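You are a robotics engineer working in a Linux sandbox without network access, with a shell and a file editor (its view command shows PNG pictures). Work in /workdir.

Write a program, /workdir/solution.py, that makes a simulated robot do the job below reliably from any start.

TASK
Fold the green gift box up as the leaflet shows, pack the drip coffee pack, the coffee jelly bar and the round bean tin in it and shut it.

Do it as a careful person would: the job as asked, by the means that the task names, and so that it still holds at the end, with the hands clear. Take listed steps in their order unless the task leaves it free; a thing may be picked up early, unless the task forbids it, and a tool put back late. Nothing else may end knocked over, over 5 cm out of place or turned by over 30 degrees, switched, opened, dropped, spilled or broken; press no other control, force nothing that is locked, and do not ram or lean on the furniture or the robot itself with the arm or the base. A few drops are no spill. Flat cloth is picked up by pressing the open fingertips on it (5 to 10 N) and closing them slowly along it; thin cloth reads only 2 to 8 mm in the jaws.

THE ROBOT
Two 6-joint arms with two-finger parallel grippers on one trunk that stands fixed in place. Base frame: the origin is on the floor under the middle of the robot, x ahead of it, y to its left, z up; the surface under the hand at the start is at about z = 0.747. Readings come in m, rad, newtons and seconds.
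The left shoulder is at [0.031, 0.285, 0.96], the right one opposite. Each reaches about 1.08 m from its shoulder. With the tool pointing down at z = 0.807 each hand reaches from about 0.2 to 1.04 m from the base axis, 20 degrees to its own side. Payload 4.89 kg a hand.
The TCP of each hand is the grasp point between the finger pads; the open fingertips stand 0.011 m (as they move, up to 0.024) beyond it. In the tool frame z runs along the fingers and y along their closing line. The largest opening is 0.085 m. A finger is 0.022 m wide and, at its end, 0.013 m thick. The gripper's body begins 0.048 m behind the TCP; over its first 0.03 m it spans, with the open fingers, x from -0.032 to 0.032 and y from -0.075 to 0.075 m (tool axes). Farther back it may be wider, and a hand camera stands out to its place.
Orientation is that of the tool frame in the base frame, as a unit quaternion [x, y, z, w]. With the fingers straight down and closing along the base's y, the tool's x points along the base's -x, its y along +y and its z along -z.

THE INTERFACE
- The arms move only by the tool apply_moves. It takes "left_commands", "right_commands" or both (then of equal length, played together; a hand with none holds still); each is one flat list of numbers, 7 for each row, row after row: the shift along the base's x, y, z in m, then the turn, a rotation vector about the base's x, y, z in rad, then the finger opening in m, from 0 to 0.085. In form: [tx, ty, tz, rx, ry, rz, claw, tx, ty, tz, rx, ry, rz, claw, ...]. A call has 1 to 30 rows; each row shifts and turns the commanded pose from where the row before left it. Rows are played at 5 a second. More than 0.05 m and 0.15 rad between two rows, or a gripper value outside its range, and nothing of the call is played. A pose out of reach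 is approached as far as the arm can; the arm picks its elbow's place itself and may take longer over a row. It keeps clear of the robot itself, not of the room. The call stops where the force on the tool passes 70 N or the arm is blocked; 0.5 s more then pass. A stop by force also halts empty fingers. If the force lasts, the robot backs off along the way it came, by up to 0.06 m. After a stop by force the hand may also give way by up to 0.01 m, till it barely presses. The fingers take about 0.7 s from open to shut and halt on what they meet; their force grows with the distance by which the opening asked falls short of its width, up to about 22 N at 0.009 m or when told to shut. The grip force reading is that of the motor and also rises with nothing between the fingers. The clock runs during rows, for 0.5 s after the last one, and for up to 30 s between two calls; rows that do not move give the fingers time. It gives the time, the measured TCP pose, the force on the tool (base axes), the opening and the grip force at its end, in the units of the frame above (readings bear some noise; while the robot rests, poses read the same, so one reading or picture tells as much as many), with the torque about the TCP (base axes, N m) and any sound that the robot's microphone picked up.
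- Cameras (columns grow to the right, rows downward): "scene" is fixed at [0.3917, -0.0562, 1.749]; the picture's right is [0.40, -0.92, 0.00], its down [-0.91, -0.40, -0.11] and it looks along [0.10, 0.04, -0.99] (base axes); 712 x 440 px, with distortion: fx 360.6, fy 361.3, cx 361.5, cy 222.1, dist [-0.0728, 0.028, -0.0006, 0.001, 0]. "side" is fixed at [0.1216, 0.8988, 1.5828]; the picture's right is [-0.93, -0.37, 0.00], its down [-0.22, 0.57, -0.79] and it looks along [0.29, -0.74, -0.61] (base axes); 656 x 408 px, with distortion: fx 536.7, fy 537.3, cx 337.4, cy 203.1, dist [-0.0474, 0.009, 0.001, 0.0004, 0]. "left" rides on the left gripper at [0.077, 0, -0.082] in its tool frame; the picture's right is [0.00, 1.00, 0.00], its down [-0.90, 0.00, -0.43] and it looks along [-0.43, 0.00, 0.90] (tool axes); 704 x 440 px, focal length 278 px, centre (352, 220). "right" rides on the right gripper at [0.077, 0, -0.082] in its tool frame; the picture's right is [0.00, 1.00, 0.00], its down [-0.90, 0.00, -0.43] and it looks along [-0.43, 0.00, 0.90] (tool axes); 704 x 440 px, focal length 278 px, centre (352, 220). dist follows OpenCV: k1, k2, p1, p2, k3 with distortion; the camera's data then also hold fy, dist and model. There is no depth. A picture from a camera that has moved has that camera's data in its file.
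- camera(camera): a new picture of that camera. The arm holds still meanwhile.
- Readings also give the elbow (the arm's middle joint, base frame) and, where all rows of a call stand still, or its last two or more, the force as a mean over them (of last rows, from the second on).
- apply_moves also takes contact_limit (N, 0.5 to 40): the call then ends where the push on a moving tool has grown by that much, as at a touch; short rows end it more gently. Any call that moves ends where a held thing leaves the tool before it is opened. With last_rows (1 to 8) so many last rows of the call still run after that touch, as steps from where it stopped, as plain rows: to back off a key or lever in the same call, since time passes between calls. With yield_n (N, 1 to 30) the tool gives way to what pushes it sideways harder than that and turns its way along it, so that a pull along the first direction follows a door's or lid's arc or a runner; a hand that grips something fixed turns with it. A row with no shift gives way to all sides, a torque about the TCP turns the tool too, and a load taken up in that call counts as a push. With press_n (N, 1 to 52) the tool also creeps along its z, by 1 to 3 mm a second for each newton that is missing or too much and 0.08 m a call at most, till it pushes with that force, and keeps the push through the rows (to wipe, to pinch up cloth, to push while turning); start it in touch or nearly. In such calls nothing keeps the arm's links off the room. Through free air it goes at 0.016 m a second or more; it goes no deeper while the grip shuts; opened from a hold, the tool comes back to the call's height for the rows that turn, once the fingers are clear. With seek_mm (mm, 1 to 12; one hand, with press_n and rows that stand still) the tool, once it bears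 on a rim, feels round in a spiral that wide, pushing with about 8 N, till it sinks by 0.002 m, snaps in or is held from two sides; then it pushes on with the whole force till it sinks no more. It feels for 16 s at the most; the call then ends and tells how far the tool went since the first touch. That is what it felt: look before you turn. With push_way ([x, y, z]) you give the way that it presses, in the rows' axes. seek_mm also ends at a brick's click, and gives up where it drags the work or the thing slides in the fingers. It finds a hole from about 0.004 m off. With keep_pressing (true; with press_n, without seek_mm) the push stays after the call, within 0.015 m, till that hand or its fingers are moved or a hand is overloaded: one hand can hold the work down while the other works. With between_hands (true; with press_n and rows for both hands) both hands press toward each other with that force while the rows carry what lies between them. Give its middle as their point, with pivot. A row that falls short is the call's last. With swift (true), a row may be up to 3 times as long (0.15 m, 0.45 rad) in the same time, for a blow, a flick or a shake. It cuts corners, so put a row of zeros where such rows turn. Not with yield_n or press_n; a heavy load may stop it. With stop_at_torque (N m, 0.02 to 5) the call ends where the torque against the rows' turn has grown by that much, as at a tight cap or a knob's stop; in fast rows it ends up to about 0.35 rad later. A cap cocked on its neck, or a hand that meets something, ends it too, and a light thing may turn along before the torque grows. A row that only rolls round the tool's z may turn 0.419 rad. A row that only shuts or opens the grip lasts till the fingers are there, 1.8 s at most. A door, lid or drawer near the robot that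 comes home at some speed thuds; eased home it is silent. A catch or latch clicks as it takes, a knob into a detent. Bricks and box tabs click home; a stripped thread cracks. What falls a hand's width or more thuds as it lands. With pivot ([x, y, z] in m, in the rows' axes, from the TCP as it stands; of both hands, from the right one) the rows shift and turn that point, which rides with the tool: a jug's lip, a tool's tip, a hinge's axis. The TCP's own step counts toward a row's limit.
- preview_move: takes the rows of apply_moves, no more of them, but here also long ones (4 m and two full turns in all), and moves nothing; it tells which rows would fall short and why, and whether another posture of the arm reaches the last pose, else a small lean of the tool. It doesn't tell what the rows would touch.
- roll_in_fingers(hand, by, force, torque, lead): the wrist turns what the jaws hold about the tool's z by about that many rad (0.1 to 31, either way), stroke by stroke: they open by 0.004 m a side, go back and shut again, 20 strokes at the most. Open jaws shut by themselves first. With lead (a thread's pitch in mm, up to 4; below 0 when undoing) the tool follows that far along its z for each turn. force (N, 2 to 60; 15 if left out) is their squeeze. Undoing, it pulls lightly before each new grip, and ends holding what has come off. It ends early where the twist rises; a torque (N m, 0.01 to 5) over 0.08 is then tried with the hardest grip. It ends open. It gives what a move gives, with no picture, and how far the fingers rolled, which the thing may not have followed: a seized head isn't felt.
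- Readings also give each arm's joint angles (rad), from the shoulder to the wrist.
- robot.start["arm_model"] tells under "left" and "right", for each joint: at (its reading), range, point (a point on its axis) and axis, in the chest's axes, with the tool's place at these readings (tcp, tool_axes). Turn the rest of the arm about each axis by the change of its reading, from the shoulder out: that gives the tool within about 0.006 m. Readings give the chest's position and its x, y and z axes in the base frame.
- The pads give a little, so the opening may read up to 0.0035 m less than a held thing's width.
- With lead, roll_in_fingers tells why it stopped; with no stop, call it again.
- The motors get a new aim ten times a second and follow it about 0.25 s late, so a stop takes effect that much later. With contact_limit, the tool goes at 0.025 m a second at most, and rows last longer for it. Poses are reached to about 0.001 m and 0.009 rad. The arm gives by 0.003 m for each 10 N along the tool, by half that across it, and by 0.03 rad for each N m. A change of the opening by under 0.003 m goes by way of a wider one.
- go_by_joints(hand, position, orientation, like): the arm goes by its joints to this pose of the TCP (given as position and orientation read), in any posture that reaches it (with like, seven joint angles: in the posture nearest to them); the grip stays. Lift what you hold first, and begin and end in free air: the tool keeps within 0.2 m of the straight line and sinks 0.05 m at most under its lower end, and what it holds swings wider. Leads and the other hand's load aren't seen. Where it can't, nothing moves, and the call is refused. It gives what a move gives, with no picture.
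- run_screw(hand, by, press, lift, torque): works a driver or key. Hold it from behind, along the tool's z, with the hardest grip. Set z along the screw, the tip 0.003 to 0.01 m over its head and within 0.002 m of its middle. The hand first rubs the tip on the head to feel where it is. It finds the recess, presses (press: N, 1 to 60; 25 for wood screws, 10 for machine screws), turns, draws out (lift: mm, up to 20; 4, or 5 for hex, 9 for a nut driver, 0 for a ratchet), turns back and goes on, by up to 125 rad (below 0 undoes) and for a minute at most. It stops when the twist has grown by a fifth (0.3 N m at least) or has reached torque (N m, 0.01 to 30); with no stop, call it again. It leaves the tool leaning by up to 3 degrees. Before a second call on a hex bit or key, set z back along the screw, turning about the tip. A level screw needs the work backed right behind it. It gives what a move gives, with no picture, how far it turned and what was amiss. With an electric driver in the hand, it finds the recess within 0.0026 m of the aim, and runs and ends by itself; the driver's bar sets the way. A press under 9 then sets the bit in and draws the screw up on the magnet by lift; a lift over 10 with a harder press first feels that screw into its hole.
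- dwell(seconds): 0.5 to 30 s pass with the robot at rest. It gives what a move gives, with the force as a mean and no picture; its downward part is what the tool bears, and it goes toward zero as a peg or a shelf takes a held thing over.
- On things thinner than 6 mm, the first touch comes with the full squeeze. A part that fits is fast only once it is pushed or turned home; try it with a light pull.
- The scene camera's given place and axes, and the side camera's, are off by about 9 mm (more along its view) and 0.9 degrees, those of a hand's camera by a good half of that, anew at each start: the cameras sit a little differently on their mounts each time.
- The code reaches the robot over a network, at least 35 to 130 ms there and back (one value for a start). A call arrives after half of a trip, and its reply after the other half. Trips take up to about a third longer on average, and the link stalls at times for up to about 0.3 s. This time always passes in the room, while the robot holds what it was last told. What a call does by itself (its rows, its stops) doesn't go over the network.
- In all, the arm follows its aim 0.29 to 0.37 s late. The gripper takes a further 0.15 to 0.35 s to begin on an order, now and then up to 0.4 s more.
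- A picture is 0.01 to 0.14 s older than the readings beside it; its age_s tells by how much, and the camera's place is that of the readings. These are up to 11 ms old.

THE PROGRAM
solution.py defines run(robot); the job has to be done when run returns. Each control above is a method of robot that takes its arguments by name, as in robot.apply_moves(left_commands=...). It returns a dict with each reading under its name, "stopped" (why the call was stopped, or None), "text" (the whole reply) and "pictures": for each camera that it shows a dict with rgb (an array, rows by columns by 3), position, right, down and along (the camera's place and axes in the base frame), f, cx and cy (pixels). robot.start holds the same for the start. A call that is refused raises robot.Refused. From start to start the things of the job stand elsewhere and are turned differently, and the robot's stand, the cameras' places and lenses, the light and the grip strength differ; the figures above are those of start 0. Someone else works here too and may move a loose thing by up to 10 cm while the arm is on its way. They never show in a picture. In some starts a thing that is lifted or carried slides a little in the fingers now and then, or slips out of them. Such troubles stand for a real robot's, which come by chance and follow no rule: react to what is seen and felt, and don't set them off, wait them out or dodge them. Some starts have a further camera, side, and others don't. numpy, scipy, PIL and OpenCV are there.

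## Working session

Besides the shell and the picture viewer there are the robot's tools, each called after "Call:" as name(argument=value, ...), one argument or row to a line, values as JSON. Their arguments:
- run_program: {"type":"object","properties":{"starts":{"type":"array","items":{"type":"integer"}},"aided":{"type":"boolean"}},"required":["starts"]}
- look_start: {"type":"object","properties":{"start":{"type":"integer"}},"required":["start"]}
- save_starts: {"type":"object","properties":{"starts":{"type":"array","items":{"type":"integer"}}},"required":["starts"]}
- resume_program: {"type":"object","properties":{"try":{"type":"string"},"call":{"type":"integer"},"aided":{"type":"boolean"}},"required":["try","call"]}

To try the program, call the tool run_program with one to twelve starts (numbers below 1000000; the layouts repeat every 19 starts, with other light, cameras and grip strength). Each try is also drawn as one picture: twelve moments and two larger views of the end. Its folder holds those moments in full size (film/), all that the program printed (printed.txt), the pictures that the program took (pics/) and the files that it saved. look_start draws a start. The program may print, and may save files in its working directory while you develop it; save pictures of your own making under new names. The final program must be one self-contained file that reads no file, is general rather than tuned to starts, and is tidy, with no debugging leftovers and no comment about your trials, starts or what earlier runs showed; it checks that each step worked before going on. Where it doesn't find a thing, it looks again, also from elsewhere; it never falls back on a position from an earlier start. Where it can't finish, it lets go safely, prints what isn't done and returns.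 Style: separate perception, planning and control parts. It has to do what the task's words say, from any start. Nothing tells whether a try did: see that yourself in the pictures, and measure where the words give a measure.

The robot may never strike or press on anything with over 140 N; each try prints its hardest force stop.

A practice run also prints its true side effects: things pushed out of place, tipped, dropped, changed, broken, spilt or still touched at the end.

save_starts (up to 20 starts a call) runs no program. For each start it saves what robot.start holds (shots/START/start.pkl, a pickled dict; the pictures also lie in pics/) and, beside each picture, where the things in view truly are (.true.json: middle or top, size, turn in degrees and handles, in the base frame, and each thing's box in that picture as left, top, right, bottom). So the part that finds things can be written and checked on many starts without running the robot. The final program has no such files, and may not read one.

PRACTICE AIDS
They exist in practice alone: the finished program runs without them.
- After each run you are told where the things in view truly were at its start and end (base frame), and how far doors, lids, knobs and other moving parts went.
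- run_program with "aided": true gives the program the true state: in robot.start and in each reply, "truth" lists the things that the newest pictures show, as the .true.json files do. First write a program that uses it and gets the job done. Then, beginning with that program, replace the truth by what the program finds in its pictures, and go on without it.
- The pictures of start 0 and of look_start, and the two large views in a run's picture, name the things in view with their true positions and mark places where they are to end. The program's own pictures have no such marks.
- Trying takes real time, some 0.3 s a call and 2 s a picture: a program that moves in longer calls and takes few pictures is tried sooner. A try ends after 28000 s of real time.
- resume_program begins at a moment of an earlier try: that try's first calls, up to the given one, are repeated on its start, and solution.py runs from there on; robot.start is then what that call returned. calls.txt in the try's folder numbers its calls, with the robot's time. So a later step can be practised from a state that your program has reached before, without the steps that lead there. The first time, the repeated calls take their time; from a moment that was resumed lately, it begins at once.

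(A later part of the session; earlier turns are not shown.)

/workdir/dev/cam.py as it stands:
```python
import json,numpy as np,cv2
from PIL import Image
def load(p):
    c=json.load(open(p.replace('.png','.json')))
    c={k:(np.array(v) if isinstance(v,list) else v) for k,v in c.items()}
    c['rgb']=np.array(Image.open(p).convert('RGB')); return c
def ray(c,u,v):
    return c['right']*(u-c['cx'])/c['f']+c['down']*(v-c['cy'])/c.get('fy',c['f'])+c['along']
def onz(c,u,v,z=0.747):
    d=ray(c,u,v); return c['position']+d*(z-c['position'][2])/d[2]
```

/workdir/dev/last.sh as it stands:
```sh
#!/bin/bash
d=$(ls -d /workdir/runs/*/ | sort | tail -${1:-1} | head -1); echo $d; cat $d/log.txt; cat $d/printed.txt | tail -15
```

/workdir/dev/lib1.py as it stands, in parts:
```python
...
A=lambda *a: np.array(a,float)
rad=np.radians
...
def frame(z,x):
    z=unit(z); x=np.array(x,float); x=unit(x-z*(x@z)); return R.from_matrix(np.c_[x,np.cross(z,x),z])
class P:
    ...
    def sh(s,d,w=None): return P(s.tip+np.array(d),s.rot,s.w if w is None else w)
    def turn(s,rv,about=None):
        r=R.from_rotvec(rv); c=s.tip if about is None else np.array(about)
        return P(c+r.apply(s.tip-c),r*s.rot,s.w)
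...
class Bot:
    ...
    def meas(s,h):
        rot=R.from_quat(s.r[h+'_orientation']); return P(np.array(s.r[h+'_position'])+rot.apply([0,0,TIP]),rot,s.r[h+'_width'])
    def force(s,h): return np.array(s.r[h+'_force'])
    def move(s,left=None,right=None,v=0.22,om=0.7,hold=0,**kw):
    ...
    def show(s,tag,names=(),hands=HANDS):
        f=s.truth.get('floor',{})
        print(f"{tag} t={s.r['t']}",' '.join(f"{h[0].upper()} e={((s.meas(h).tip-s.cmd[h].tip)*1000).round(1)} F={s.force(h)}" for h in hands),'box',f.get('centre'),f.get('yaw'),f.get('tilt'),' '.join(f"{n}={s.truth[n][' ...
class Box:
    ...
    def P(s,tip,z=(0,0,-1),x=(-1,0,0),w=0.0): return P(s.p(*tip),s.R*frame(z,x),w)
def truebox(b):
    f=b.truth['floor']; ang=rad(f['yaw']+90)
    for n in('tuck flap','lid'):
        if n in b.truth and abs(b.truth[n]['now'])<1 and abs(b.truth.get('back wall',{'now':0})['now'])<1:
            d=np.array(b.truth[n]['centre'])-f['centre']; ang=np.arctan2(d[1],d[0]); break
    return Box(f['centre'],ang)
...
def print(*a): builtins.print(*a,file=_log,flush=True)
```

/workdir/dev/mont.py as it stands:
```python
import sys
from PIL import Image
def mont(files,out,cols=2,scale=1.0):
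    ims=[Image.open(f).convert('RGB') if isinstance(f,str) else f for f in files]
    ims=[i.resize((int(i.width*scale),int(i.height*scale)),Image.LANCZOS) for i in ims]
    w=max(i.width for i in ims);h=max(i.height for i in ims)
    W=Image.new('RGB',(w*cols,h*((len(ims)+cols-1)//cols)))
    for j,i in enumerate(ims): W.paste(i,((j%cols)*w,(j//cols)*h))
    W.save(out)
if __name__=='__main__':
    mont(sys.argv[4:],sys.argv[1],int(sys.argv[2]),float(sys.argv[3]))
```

Call:
run_program(
  starts=[2],
  aided=true,
)

```text
start 2: the program ran to its end; ended at 97 s after 36 calls; force stops 1, the hardest at 70 N; side effects: gift is still touched; picture: runs/013_start2/film.png
truly, at the start (base frame, m): green gift box middle [0.577, 0.059, 0.748], turned -86.0 degrees; drip coffee pack middle [0.732, 0.291, 0.758], turned 34.0 degrees; green gift box inside top [0.581, 0.059, 0.749], turned -86.0 degrees; coffee jelly bar middle [0.576, 0.313, 0.758], turned 148.0 degrees; round bean tin middle [0.675, -0.263, 0.758], turned 147.0 degrees; green gift box right inner wall middle [0.591, -0.132, 0.748], turned to -0.0 degrees (shut 90.0, open 0.0); green gift box right wall top middle [0.589, -0.098, 0.748], turned to -0.0 degrees (shut 90.0, open 0.0); green gift box left inner wall middle [0.562, 0.249, 0.748], turned to -0.0 degrees (shut 90.0, open 0.0); green gift box right back ear middle [0.671, -0.048, 0.748], turned to 0.0 degrees (shut 90.0, open 0.0); green gift box right outer wall middle [0.586, -0.064, 0.748], turned to -0.0 degrees (shut 90.0, open 0.0); green gift box left wall top middle [0.565, 0.215, 0.748], turned to -0.0 degrees (shut 90.0, open 0.0); green gift box left back ear middle [0.654, 0.178, 0.748], turned to 0.0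 degrees (shut 90.0, open 0.0); green gift box left lid wing middle [0.744, 0.178, 0.748], turned to 0.0 degrees (shut 90.0, open 0.0); green gift box right lid wing middle [0.76, -0.034, 0.748], turned to 0.0 degrees (shut 90.0, open 0.0); green gift box left outer wall middle [0.567, 0.181, 0.748], turned to -0.0 degrees (shut 90.0, open 0.0); green gift box right front ear middle [0.499, -0.061, 0.748], turned to -0.0 degrees (shut 90.0, open 0.0)
truly, at the end (base frame, m): green gift box middle [0.576, 0.058, 0.748], turned -82.0 degrees; drip coffee pack middle [0.732, 0.291, 0.758], turned 34.0 degrees; green gift box inside top [0.58, 0.058, 0.749], turned -82.0 degrees; coffee jelly bar middle [0.572, 0.316, 0.758], turned 145.0 degrees; round bean tin middle [0.675, -0.263, 0.758], turned 147.0 degrees; green gift box back wall middle [0.663, 0.07, 0.749], turned to 1.7 degrees (shut 90.0, open 0.0); green gift box front wall middle [0.513, 0.049, 0.779], turned to 76.4 degrees (shut 90.0, open 0.0); green gift box right front ear middle [0.529, -0.063, 0.777], turned to -1.2 degrees (shut 90.0, open 0.0); green gift box right outer wall middle [0.593, -0.064, 0.748], turned to 0.0 degrees (shut 90.0, open 0.0); green gift box left outer wall middle [0.559, 0.179, 0.748], turned to 0.0 degrees (shut 90.0, open 0.0); green gift box right back ear middle [0.677, -0.042, 0.749], turned to 0.1 degrees (shut 90.0, open 0.0); green gift box left back ear middle [0.645, 0.182, 0.749], turned to 0.1 degrees (shut 90.0, open 0.0); green gift box left front ear middle [0.497, 0.161, 0.777], turned to -1.2 degrees (shut 90.0, open 0.0); green gift box lid middle [0.749, 0.082, 0.751], turned to -1.1 degrees (shut 90.0, open 0.0); green gift box right wall top middle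 [0.598, -0.098, 0.748], turned to 0.0 degrees (shut 90.0, open 0.0); green gift box left wall top middle [0.554, 0.213, 0.748], turned to -0.0 degrees (shut 90.0, open 0.0)
truly, parts that move: green gift box right inner wall turns from 90 (shut) to 0 (open) degrees: -0 at the start, -0 to -0 on the way, -0 at the end; green gift box right wall top turns from 90 (shut) to 0 (open) degrees: -0 at the start, -0.1 to -0 on the way, 0 at the end; green gift box left inner wall turns from 90 (shut) to 0 (open) degrees: -0 at the start, -0 to -0 on the way, -0 at the end; green gift box right back ear turns from 90 (shut) to 0 (open) degrees: 0 at the start, 0 to 0.2 on the way, 0.1 at the end; green gift box right outer wall turns from 90 (shut) to 0 (open) degrees: -0 at the start, -0 to 0.3 on the way, 0 at the end; green gift box left wall top turns from 90 (shut) to 0 (open) degrees: -0 at the start, -1 to -0 on the way, -0 at the end; green gift box left back ear turns from 90 (shut) to 0 (open) degrees: 0 at the start, 0 to 0.1 on the way, 0.1 at the end; green gift box left lid wing turns from 90 (shut) to 0 (open) degrees: 0 at the start, 0 to 0.2 on the way, 0.2 at the end
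```

```bash
/workdir/dev/last.sh | sed 's/box \[.*\] [-0-9.]* \([0-9]*\) /tilt \1 /' | cut -c1-200
```

```text
/workdir/runs/013_start2/
drag t=8.4 L e=[0. 0. 0.] F=[ 3.  -0.8  8.5] R e=[-0.1  0.   0. ] F=[ 0.2  0.1 -0.5] tilt 0 
under t=17.6 R e=[ 0.3 -0.3 -1.3] F=[1.  0.5 1.2] tilt 0 front wall=0.1
push 15 t=20.0 R e=[-0.7  0.3  0.3] F=[ 0.8 -0.1 -0.1] tilt 4 front wall=5.7
  rel 15 t=22.4  tilt 0 front wall=2.6
push 30 t=24.9 R e=[-1.4 -0.6 -0.5] F=[-3.8 -0.5 -0.9] tilt 8 front wall=9.5
  rel 30 t=27.2  tilt 0 front wall=6.2
push 50 t=29.7 R e=[-1.6 -0.7  0.7] F=[-2.9  0.1 -0.6] tilt 16 front wall=12.1
  rel 50 t=32.1  tilt 4 front wall=5.9
push 70 t=34.5 R e=[-1.2  0.2  0.8] F=[-3.   0.3  0.2] tilt 15 front wall=31.9
  rel 70 t=36.9  tilt 2 front wall=19.1
push 90 t=39.3 R e=[-2.3 -1.   0.9] F=[-5.3 -0.2 -0.1] tilt 13 front wall=52.8
  rel 90 t=41.7  tilt 0 front wall=28.9
push 100 t=44.1 R e=[-2.5  0.2 -0. ] F=[-3.2 -0.6 -0.5] tilt 8 front wall=83.5
  rel 100 t=46.5  tilt 0 front wall=40.0
push 110 t=48.9 R e=[-1.6  0.5  0.5] F=[-1.7  0.8  1.8] tilt 0 front wall=103.5
  rel 110 t=51.3  tilt 0 front wall=51.2
push 120 t=53.7 R e=[-1.2  0.4 -0.3] F=[-1.3  1.   0.8] tilt 0 front wall=114.9
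  rel 120 t=56.1  tilt 0 front wall=57.2
push 130 t=58.5 R e=[-1.3  0.4  0.4] F=[-1.  -0.2  1.1] tilt 0 front wall=124.8
  rel 130 t=61.2  tilt 0 front wall=64.1
push 140 t=63.6 R e=[-1.8  0.6  0.3] F=[-0.7  0.9  1.7] tilt 0 front wall=135.0
  rel 140 t=66.0  tilt 0 front wall=69.9
STOP stopped in row 9 (left hand): the force on the tool passed its limit at 70 N (the readings are from after the stop); the commanded pose is now the measured one
   >> stops so far: 1, the hardest at 70 N
   >> stopped in row 9 (left hand): the force on the tool passed its limit at 70 N (the readings are from after the stop); the commanded pose is now the measured one
push 155 t=68.7 R e=[0. 0. 0.] F=[-1.2 -0.7  2.5] tilt 0 front wall=138.3
   >> stops so far: 1, the hardest at 70 N
  rel 155 t=71.3  tilt 0 front wall=75.0
   >> stops so far: 1, the hardest at 70 N
push 170 t=73.9 R e=[-0.8  1.3  1.4] F=[-2.4 -0.2  3.6] tilt 0 front wall=138.3
   >> stops so far: 1, the hardest at 70 N
  rel 170 t=76.5  tilt 0 front wall=76.4
later t=97.1 L e=[ 2.8 -0.1  0.6] F=[0.2 0.  1.6] R e=[-0.2 -1.4 -0.5] F=[-0.2 -0.6 -0.5] tilt 0 front wall=76.4
```

```bash
cd /workdir
ls runs/013_start2/film runs/013_start2/pics; python3 -c "
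import sys,glob; sys.path.insert(0,'dev')
from mont import *
f=sorted(glob.glob('runs/013_start2/film/*.png'))
print(Image.open(f[0]).size)
g=sorted(glob.glob('runs/013_start2/pics/*.png'))[4:]
mont(g+[f[8],f[11]],'dev/m.png',2,1)"
```

```text
runs/013_start2/film:
00_0s.png
01_6s.png
02_18s.png
03_25s.png
04_32s.png
05_39s.png
06_54s.png
07_59s.png
08_66s.png
09_71s.png
10_97s.png
11_97s.png

runs/013_start2/pics:
000_left.json
000_left.png
000_right.json
000_right.png
000_scene.json
000_scene.png
000_side.json
000_side.png
035_scene.json
035_scene.png
036_side.json
036_side.png
(640, 400)
```

View /workdir/dev/m.png

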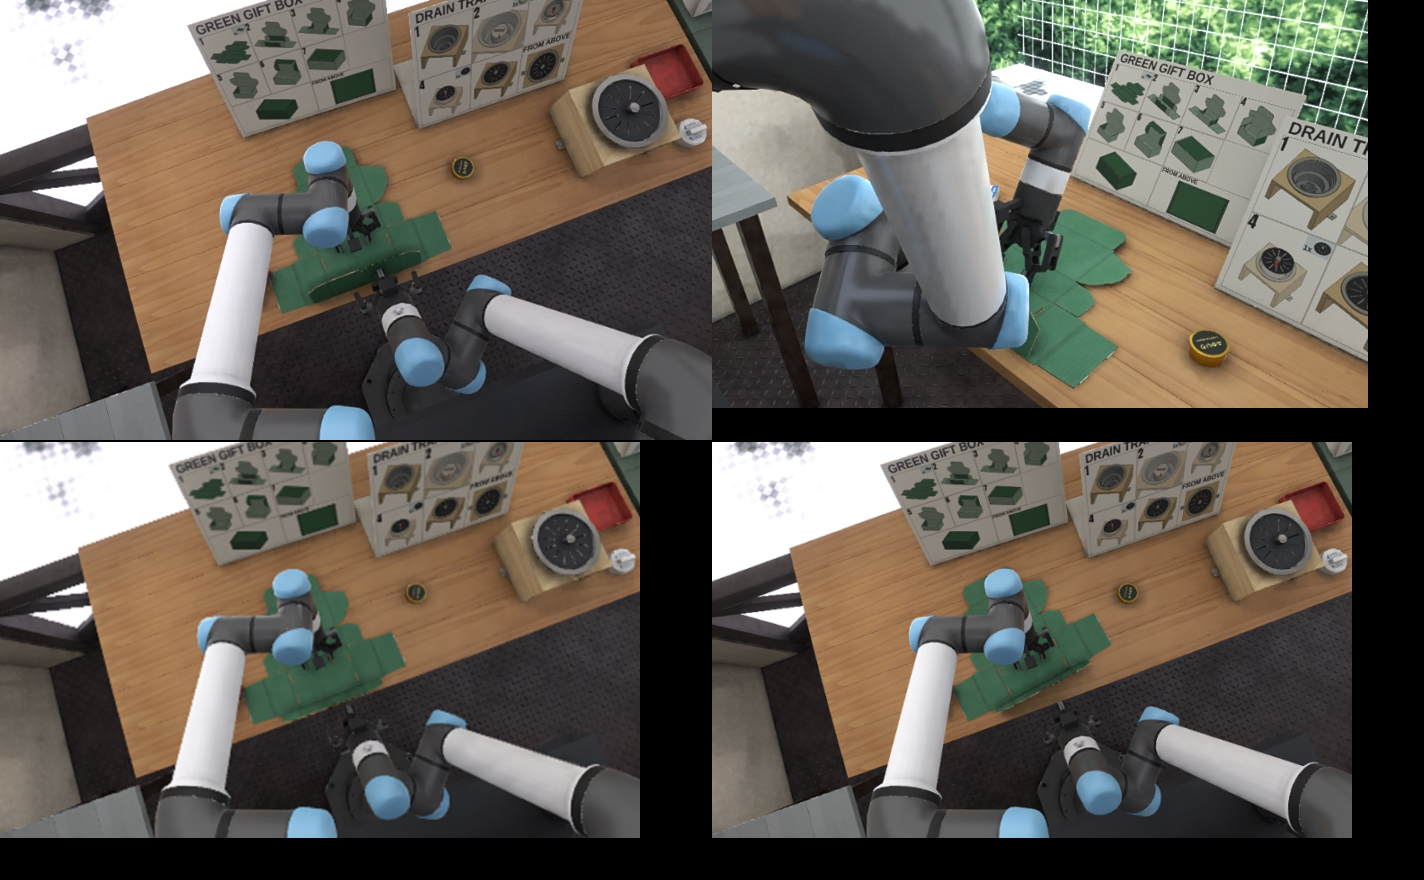

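```bash
cd /workdir; grep -E "push|drag" runs/013_start2/log.txt | sed 's/R e=.*box/box/' | cut -c1-120; python3 - <<'E'
import sys; sys.path.insert(0,'dev')
from cam import *
# orthorectified blank from run 003 close views
import glob
fs=sorted(glob.glob('runs/003_start0/pics/*_left.png'))[9:]
ang=np.arctan2(0.0145,0.258); c0=np.array([0.391,-0.059])
S=3000
U,V=np.meshgrid(np.arange(0.30,-0.13,-1/S),np.arange(0.24,-0.24,-1/S),indexing='ij')
X=c0[0]+U*np.cos(ang)-V*np.sin(ang);Y=c0[1]+U*np.sin(ang)+V*np.cos(ang)
acc=np.zeros(U.shape+(3,));ws=np.zeros(U.shape)
for f in fs:
    c=load(f); d=np.stack([X,Y,0*X+0.7485],-1)-c['position']; z=d@c['along']
    px=(d@c['right']/z*c['f']+c['cx']-0.5).astype('f4');py=(d@c['down']/z*c['f']+c['cy']-0.5).astype('f4')
    im=cv2.remap(c['rgb'],px,py,cv2.INTER_CUBIC).astype(float)
    ok=(px>2)&(px<701)&(py>2)&((py<270)|((py<370)&(abs(px-340)<85)))
    w=ok*(0.2/z)**12
    acc+=im*w[...,None];ws+=w
im=(acc/np.maximum(ws,1e-9)[...,None]*1.4).clip(0,255).astype('u1')
for k in range(-12,31,2):
    y=int((0.30-k/100)*S); cv2.line(im,(0,y),(15,y),(255,255,0),1); cv2.putText(im,str(k*10),(18,y+4),0,0.4,(255,255,0))
for k in range(-22,23,2):
    x=int((0.24-k/100)*S); cv2.line(im,(x,0),(x,15),(255,255,0),1); cv2.putText(im,str(k*10),(x-12,28),0,0.4,(255,255,0))
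Image.fromarray(im).save('dev/ortho.png'); print(im.shape)
E
```

```text
drag t=8.4 L e=[0. 0. 0.] F=[ 3.  -0.8  8.5] box [0.541, 0.059, 0.748] -90.0 0 
push 15 t=20.0 box [0.541, 0.059, 0.752] -90.0 4 front wall=5.7
push 30 t=24.9 box [0.542, 0.059, 0.756] -90.0 8 front wall=9.5
push 50 t=29.7 box [0.544, 0.059, 0.764] -90.0 16 front wall=12.1
push 70 t=34.5 box [0.544, 0.059, 0.762] -90.0 15 front wall=31.9
push 90 t=39.3 box [0.546, 0.059, 0.761] -89.0 13 front wall=52.8
push 100 t=44.1 box [0.545, 0.059, 0.755] -89.0 8 front wall=83.5
push 110 t=48.9 box [0.544, 0.059, 0.748] -89.0 0 front wall=103.5
push 120 t=53.7 box [0.544, 0.059, 0.748] -89.0 0 front wall=114.9
push 130 t=58.5 box [0.544, 0.059, 0.748] -89.0 0 front wall=124.8
push 140 t=63.6 box [0.544, 0.059, 0.748] -89.0 0 front wall=135.0
push 155 t=68.7 box [0.552, 0.058, 0.748] -87.0 0 front wall=138.3
push 170 t=73.9 box [0.574, 0.058, 0.748] -82.0 0 front wall=138.3
(1290, 1440, 3)
```

View /workdir/dev/ortho.png

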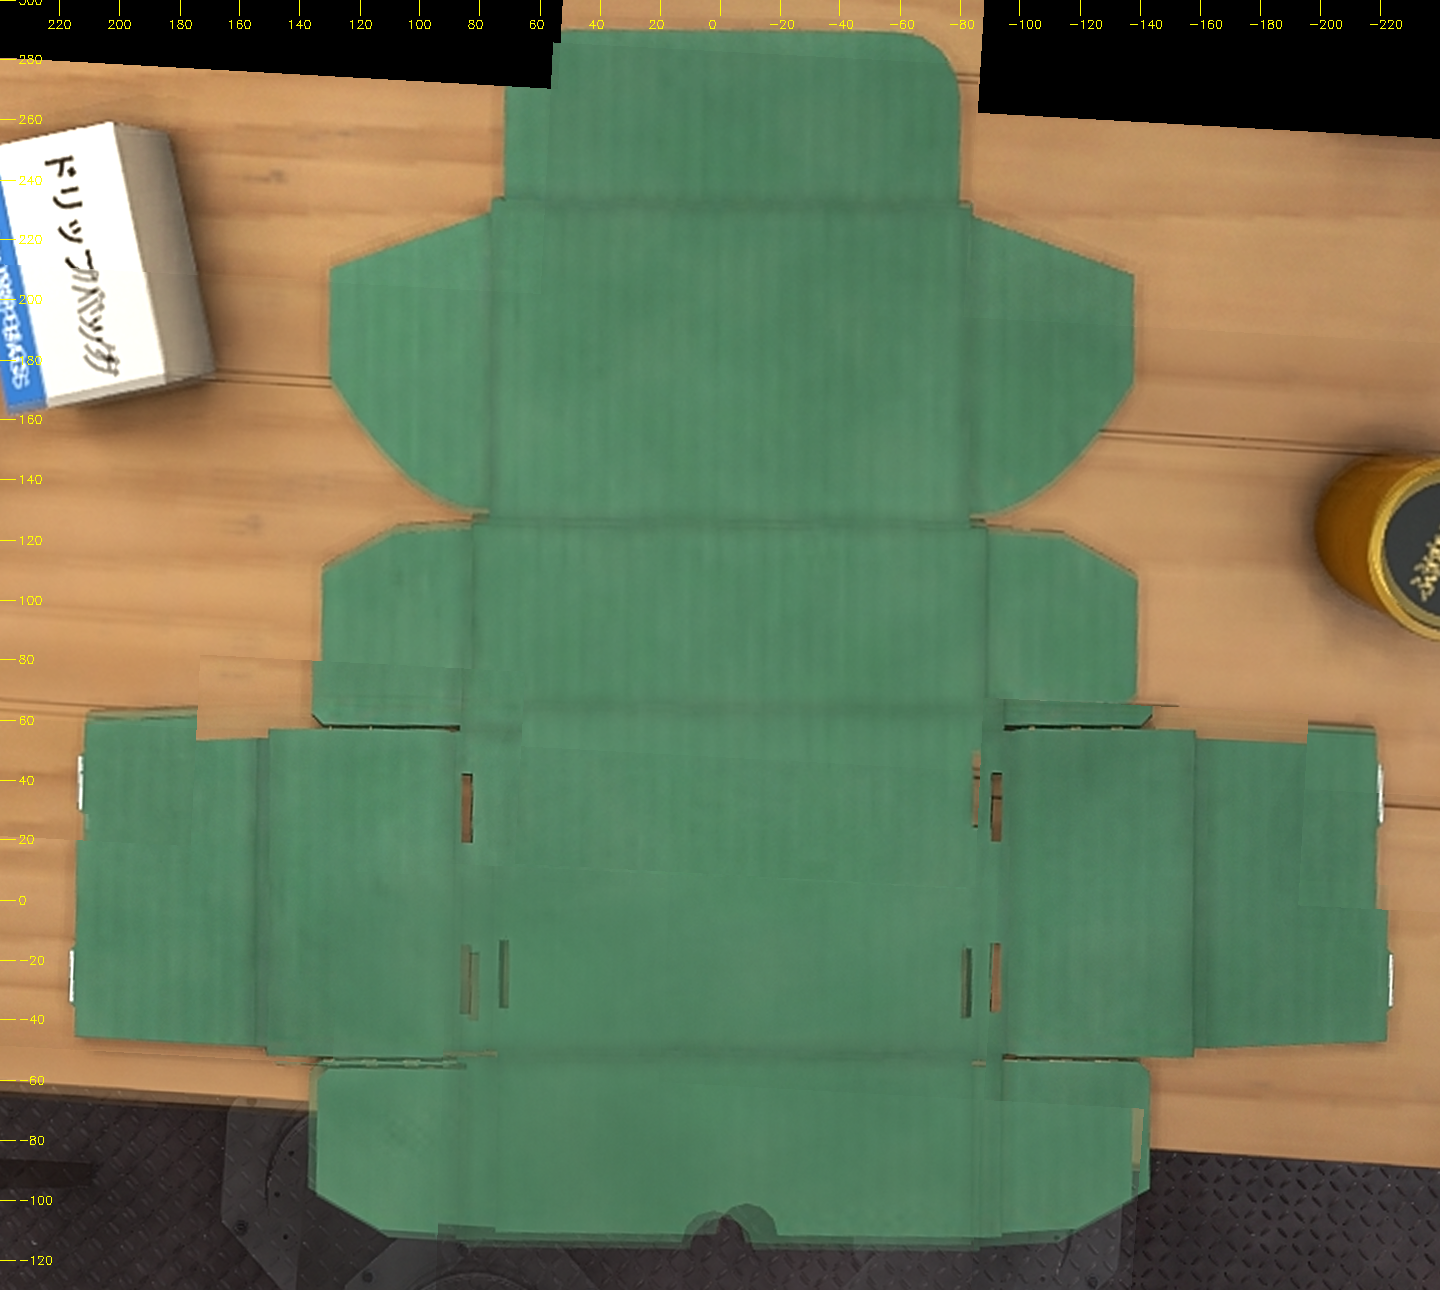

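```bash
cd /workdir
cat > solution.py <<'E'
exec(open('/workdir/dev/lib1.py').read())
def run(robot):
    b=Bot(robot); B=truebox(b)
    b.move(right=P((0.6,-0.4,1.0),frame((0,0,-1),(-1,0,0))))
    # left hand, leaning to the left, over free table at the back left
    for name,x,leans in (('y',(-1,0,0),(30,45,60)),('boxdown',(0,-1,1),(60,75)),('camdown',(0,1,-1),(40,55))):
        for l in leans:
            t=rad(l); z=A(0,-np.sin(t),-np.cos(t))
            H=P((0.89,0.26,0.747+0.075),frame(z,x))
            b.move(left=H.sh([0,0,0.08])); b.move(left=H)
            b.move(left=H.sh([0,0,-0.08]),contact_limit=3)
            print(name,l,'tip h',(b.meas('left').tip[2]-0.747).round(4),b.r['left_moment'],b.force('left'))
            b.move(left=H.sh([0,0,0.08]))
    H=B.P((0.05,0,0.006),x=(-1,0,0),w=0.085).sh([0,0,-0.013])
    b.move(H.sh([0,0,0.2])); b.move(H)
    for f in (2,5):
        b.move(left=b.cmd['left'],hold=10,press_n=f); b.show('down',hands=['left']); print(b.meas('left').tip)
        b.move(left=b.cmd['left'].sh([0,-0.05,0]),v=0.05,press_n=f); b.show('drag',hands=['left']); print(b.meas('left').tip)
        b.move(left=b.cmd['left'].turn([0,0,0.3 if f==2 else -0.3]),om=0.3,press_n=f); b.show('turn',hands=['left']); print(b.meas('left').tip)
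E
```

```text
(no output)
```

Call:
run_program(
  starts=[15],
  aided=true,
)

```text
start 15: the program ran to its end; ended at 71 s after 37 calls; force stops 0; side effects: gift is still touched; gift right side is still touched; picture: runs/014_start15/film.png
truly, at the start (base frame, m): green gift box middle [0.583, 0.046, 0.748], turned -78.0 degrees; drip coffee pack middle [0.548, 0.461, 0.758], turned -125.0 degrees; green gift box inside top [0.587, 0.047, 0.749], turned -78.0 degrees; coffee jelly bar middle [0.465, 0.262, 0.757], turned -102.0 degrees; round bean tin middle [0.531, -0.242, 0.758], turned 24.0 degrees; green gift box right front ear middle [0.521, -0.082, 0.748], turned to -0.0 degrees (shut 90.0, open 0.0); green gift box right outer wall middle [0.608, -0.074, 0.748], turned to -0.0 degrees (shut 90.0, open 0.0); green gift box right wall top middle [0.615, -0.108, 0.748], turned to 0.0 degrees (shut 90.0, open 0.0); green gift box right inner wall middle [0.622, -0.141, 0.748], turned to 0.0 degrees (shut 90.0, open 0.0); green gift box front wall middle [0.497, 0.028, 0.748], turned to 0.0 degrees (shut 90.0, open 0.0); green gift box right back ear middle [0.691, -0.047, 0.748], turned to 0.0 degrees (shut 90.0, open 0.0); green gift box back wall middle [0.669, 0.064, 0.748], turned to -0.0 degrees (shut 90.0, open 0.0); green gift box left inner wall middle [0.544, 0.233, 0.748], turned to 0.0 degrees (shut 90.0, open 0.0); green gift box right lid wing middle [0.777, -0.023, 0.748], turned to 0.0 degrees (shut 90.0, open 0.0); green gift box left front ear middle [0.475, 0.14, 0.748], turned to -0.0 degrees (shut 90.0, open 0.0); green gift box left wall top middle [0.551, 0.2, 0.748], turned to 0.0 degrees (shut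 90.0, open 0.0)
truly, at the end (base frame, m): green gift box middle [0.583, 0.016, 0.748], turned -78.0 degrees; drip coffee pack middle [0.548, 0.461, 0.758], turned -125.0 degrees; green gift box inside top [0.586, 0.016, 0.749], turned -78.0 degrees; coffee jelly bar middle [0.465, 0.262, 0.757], turned -102.0 degrees; round bean tin middle [0.531, -0.242, 0.758], turned 24.0 degrees; green gift box right outer wall middle [0.607, -0.105, 0.748], turned to -0.0 degrees (shut 90.0, open 0.0); green gift box right back ear middle [0.69, -0.078, 0.748], turned to 0.0 degrees (shut 90.0, open 0.0); green gift box back wall middle [0.669, 0.033, 0.748], turned to 0.0 degrees (shut 90.0, open 0.0); green gift box right wall top middle [0.614, -0.138, 0.748], turned to 0.1 degrees (shut 90.0, open 0.0); green gift box right inner wall middle [0.621, -0.172, 0.748], turned to 0.0 degrees (shut 90.0, open 0.0); green gift box right front ear middle [0.521, -0.113, 0.748], turned to 0.0 degrees (shut 90.0, open 0.0); green gift box front wall middle [0.497, -0.002, 0.748], turned to 0.1 degrees (shut 90.0, open 0.0); green gift box right lid wing middle [0.776, -0.053, 0.748], turned to 0.0 degrees (shut 90.0, open 0.0); green gift box lid middle [0.754, 0.051, 0.748], turned to -0.0 degrees (shut 90.0, open 0.0); green gift box left back ear middle [0.644, 0.144, 0.748], turned to 0.0 degrees (shut 90.0, open 0.0); green gift box left outer wall middle [0.558, 0.136, 0.748], turned to -0.0 degrees (shut 90.0, open 0.0)
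truly, parts that move: green gift box right front ear turns from 90 (shut) to 0 (open) degrees: -0 at the start, -0 to -0 on the way, 0 at the end; green gift box right outer wall turns from 90 (shut) to 0 (open) degrees: -0 at the start, -0 to -0 on the way, -0 at the end; green gift box right wall top turns from 90 (shut) to 0 (open) degrees: 0 at the start, 0 to 0.1 on the way, 0.1 at the end; green gift box right inner wall turns from 90 (shut) to 0 (open) degrees: 0 at the start, 0 to 0 on the way, 0 at the end; green gift box front wall turns from 90 (shut) to 0 (open) degrees: 0 at the start, 0 to 0.1 on the way, 0.1 at the end; green gift box right back ear turns from 90 (shut) to 0 (open) degrees: 0 at the start, 0 to 0 on the way, 0 at the end; green gift box back wall turns from 90 (shut) to 0 (open) degrees: -0 at the start, -0 to -0 on the way, 0 at the end; green gift box left inner wall turns from 90 (shut) to 0 (open) degrees: 0 at the start, 0 to 0 on the way, 0 at the end
```

```bash
/workdir/dev/last.sh | cut -c1-200
```

```text
/workdir/runs/014_start15/
y 30 tip h 0.0038 [-0.04, -0.03, -0.03] [-0.3  0.3  0.5]
y 45 tip h 0.006 [-0.03, 0.03, 0.03] [-0.1 -0.6  0.8]
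y 60 tip h 0.0145 [0.0, 0.06, 0.03] [-0.3 -0.7  1.6]
boxdown 60 tip h 0.0096 [-0.04, -0.03, -0.01] [-0.5  0.3  0.3]
boxdown 75 tip h 0.0227 [0.11, 0.09, 0.04] [-0.2 -0.9  1.1]
   >> left hand out of reach, approached as far as the arm can: row 12 (row 12: joint 6 at its end (1 is at the shoulder); short by 0.002 m and 0.14 rad)
   >> left hand out of reach, approached as far as the arm can: row 1 (row 1: joint 6 at its end (1 is at the shoulder); short by 0.005 m and 0.122 rad)
   >> left hand out of reach, approached as far as the arm can: row 1 (row 1: joint 6 at its end (1 is at the shoulder); short by 0.011 m and 0.122 rad)
camdown 40 tip h 0.1518 [0.02, -0.04, -0.05] [-0.3 -0.8 -0.1]
   >> left hand out of reach, approached as far as the arm can: row 1 (row 1: joint 6 at its end (1 is at the shoulder); short by 0.002 m and 0.122 rad)
   >> left hand out of reach, approached as far as the arm can: row 1 (row 1: joint 6 at its end (1 is at the shoulder); short by 0.002 m and 0.122 rad)
   >> left hand out of reach, approached as far as the arm can: row 1 (row 1: joint 6 at its end (1 is at the shoulder); short by 0.005 m and 0.105 rad)
   >> left hand out of reach, approached as far as the arm can: row 1 (row 1: joint 6 at its end (1 is at the shoulder); short by 0.01 m and 0.105 rad)
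camdown 55 tip h 0.1482 [-0.02, -0.02, 0.01] [ 0.3 -1.1 -0.3]
   >> left hand out of reach, approached as far as the arm can: row 1 (row 1: joint 6 at its end (1 is at the shoulder); short by 0.002 m and 0.105 rad)
down t=61.0 L e=[0. 0. 0.] F=[-0.3 -0.1  1.8] box [0.583, 0.046, 0.748] -78.0 0 
[0.631  0.0564 0.7356]
drag t=62.7 L e=[0. 0. 0.] F=[-1.   1.5  2.5] box [0.584, 0.036, 0.748] -78.0 0 
[0.6313 0.007  0.7357]
turn t=64.4 L e=[0. 0. 0.] F=[0.6 0.7 2.6] box [0.583, 0.035, 0.748] -78.0 0 
[0.631  0.0062 0.7357]
down t=67.3 L e=[0. 0. 0.] F=[-0.6  0.1  4.4] box [0.583, 0.035, 0.748] -78.0 0 
[0.631  0.0062 0.7357]
drag t=69.0 L e=[0. 0. 0.] F=[0.9 2.7 5.3] box [0.582, 0.015, 0.748] -78.0 0 
[ 0.6312 -0.0428  0.7357]
turn t=70.6 L e=[0. 0. 0.] F=[-1.9 -0.3  3.8] box [0.583, 0.016, 0.748] -78.0 0 
[ 0.63   -0.0438  0.7356]
```

```bash
cd /workdir && cat dev/lib1.py && cat solution.py && ls runs shots dev
```

```text
import numpy as np, json
from scipy.spatial.transform import Rotation as R
np.set_printoptions(precision=4,suppress=True,linewidth=200)
A=lambda *a: np.array(a,float)
rad=np.radians
HANDS=('left','right')
TIP=0.024
def unit(v): v=np.array(v,float); return v/np.linalg.norm(v)
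def frame(z,x):
    z=unit(z); x=np.array(x,float); x=unit(x-z*(x@z)); return R.from_matrix(np.c_[x,np.cross(z,x),z])
class P:
    def __init__(s,tip,rot,w=0.0): s.tip=np.array(tip,float); s.rot=rot; s.w=w
    @property
    def tcp(s): return s.tip-s.rot.apply([0,0,TIP])
    def sh(s,d,w=None): return P(s.tip+np.array(d),s.rot,s.w if w is None else w)
    def turn(s,rv,about=None):
        r=R.from_rotvec(rv); c=s.tip if about is None else np.array(about)
        return P(c+r.apply(s.tip-c),r*s.rot,s.w)
def mix(a,b,t):
    return P(a.tip+(b.tip-a.tip)*t,R.from_rotvec((b.rot*a.rot.inv()).as_rotvec()*t)*a.rot,b.w)
class Bot:
    def __init__(s,robot):
        s.robot=robot; s.r=robot.start; s.cmd={h:s.meas(h) for h in HANDS}; s.verbose=False
        for h in HANDS: s.cmd[h].w=0.0 if s.cmd[h].w<0.004 else min(0.085,s.cmd[h].w)
        s.truth={}; s.note(s.r)
    def note(s,r):
        for t in r.get('truth',[]) or []: s.truth[t['name'].replace('green gift box ','').replace('green gift box','floor')]=t
    def meas(s,h):
        rot=R.from_quat(s.r[h+'_orientation']); return P(np.array(s.r[h+'_position'])+rot.apply([0,0,TIP]),rot,s.r[h+'_width'])
    def force(s,h): return np.array(s.r[h+'_force'])
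    def move(s,left=None,right=None,v=0.22,om=0.7,hold=0,**kw):
        paths={h:(p if isinstance(p,list) else [p]) for h,p in zip(HANDS,(left,right)) if p is not None}
        m=max(len(p) for p in paths.values()); seq={h:[s.cmd[h]] for h in paths}
        for i in range(m):
            n=1
            for h,p in paths.items():
                a=seq[h][-1]; b=p[min(i,len(p)-1)]; ang=(b.rot*a.rot.inv()).magnitude()
                n=max(n,int(np.ceil(max((np.linalg.norm(b.tip-a.tip)+ang*TIP*(v>0.15))/(v*0.2),ang/(om*0.2))-1e-6)))
            for h,p in paths.items():
                a=seq[h][-1]; b=p[min(i,len(p)-1)]
                seq[h]+= [mix(a,b,(k+1)/n) for k in range(n)]
        for h in seq: seq[h]+=[seq[h][-1]]*hold
        N=len(next(iter(seq.values())))-1
        for k in range(0,N,30):
            args={}
            for h,q in seq.items():
                q=q[k:k+31]
                args[h+'_commands']=[float(x) for a,b in zip(q,q[1:]) for x in [*(b.tcp-a.tcp),*(b.rot*a.rot.inv()).as_rotvec(),b.w]]
            s.r=s.robot.apply_moves(**args,**kw); s.note(s.r)
            for h,q in seq.items(): s.cmd[h]=q[min(k+30,N)]
            if s.r['stopped'] or 'press_n' in kw or 'out of reach' in s.r['text']:
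                for h in seq:
                    w=s.cmd[h].w; s.cmd[h]=s.meas(h); s.cmd[h].w=w
            if s.r['stopped']:
                if 'as much as was asked' not in s.r['stopped']: print('STOP',s.r['stopped'])
                break
        for l in s.r['text'].split('\n'):
            if l.split(':')[0].split('_')[0] not in('t','left','right','chest position','chest axes') and 'joints allow' not in l and 'as much as was asked' not in l: print('   >>',l[:300])
        return s.r['stopped']
    def cam(s,c):
        r=s.robot.camera(camera=c); s.note(r); return r['pictures'][c]
    def show(s,tag,names=(),hands=HANDS):
        f=s.truth.get('floor',{})
        print(f"{tag} t={s.r['t']}",' '.join(f"{h[0].upper()} e={((s.meas(h).tip-s.cmd[h].tip)*1000).round(1)} F={s.force(h)}" for h in hands),'box',f.get('centre'),f.get('yaw'),f.get('tilt'),' '.join(f"{n}={s.truth[n]['now']}" for n in names if n in s.truth))
class Box:
    def __init__(s,c,ang): s.c=A(c[0],c[1],0.747); s.R=R.from_rotvec([0,0,ang]); s.ang=ang
    def p(s,u,v,z): return s.c+s.R.apply([u,v,z])
    def d(s,u,v,z): return s.R.apply([u,v,z])
    def P(s,tip,z=(0,0,-1),x=(-1,0,0),w=0.0): return P(s.p(*tip),s.R*frame(z,x),w)
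def truebox(b):
    f=b.truth['floor']; ang=rad(f['yaw']+90)
    for n in('tuck flap','lid'):
        if n in b.truth and abs(b.truth[n]['now'])<1 and abs(b.truth.get('back wall',{'now':0})['now'])<1:
            d=np.array(b.truth[n]['centre'])-f['centre']; ang=np.arctan2(d[1],d[0]); break
    return Box(f['centre'],ang)
import builtins
_log=open('log.txt','a')
def print(*a): builtins.print(*a,file=_log,flush=True)
exec(open('/workdir/dev/lib1.py').read())
def run(robot):
    b=Bot(robot); B=truebox(b)
    b.move(right=P((0.6,-0.4,1.0),frame((0,0,-1),(-1,0,0))))
    # left hand, leaning to the left, over free table at the back left
    for name,x,leans in (('y',(-1,0,0),(30,45,60)),('boxdown',(0,-1,1),(60,75)),('camdown',(0,1,-1),(40,55))):
        for l in leans:
            t=rad(l); z=A(0,-np.sin(t),-np.cos(t))
            H=P((0.89,0.26,0.747+0.075),frame(z,x))
            b.move(left=H.sh([0,0,0.08])); b.move(left=H)
            b.move(left=H.sh([0,0,-0.08]),contact_limit=3)
            print(name,l,'tip h',(b.meas('left').tip[2]-0.747).round(4),b.r['left_moment'],b.force('left'))
            b.move(left=H.sh([0,0,0.08]))
    H=B.P((0.05,0,0.006),x=(-1,0,0),w=0.085).sh([0,0,-0.013])
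    b.move(H.sh([0,0,0.2])); b.move(H)
    for f in (2,5):
        b.move(left=b.cmd['left'],hold=10,press_n=f); b.show('down',hands=['left']); print(b.meas('left').tip)
        b.move(left=b.cmd['left'].sh([0,-0.05,0]),v=0.05,press_n=f); b.show('drag',hands=['left']); print(b.meas('left').tip)
        b.move(left=b.cmd['left'].turn([0,0,0.3 if f==2 else -0.3]),om=0.3,press_n=f); b.show('turn',hands=['left']); print(b.meas('left').tip)
dev:
cam.py
last.sh
lib0.py
lib1.py
m.png
m2.png
mont.py
ortho.png
scenes0.png
scenes1.png
scenes2.png
scenes3.png
sum.py

runs:
002_start0
003_start0
004_start0
005_start1
006_start9
007_start9
008_start9
009_start9
010_start9
011_start0
012_start2
013_start2
014_start15

shots:
0
1
10
11
12
13
14
15
16
17
18
2
3
4
5
6
7
8
9
```

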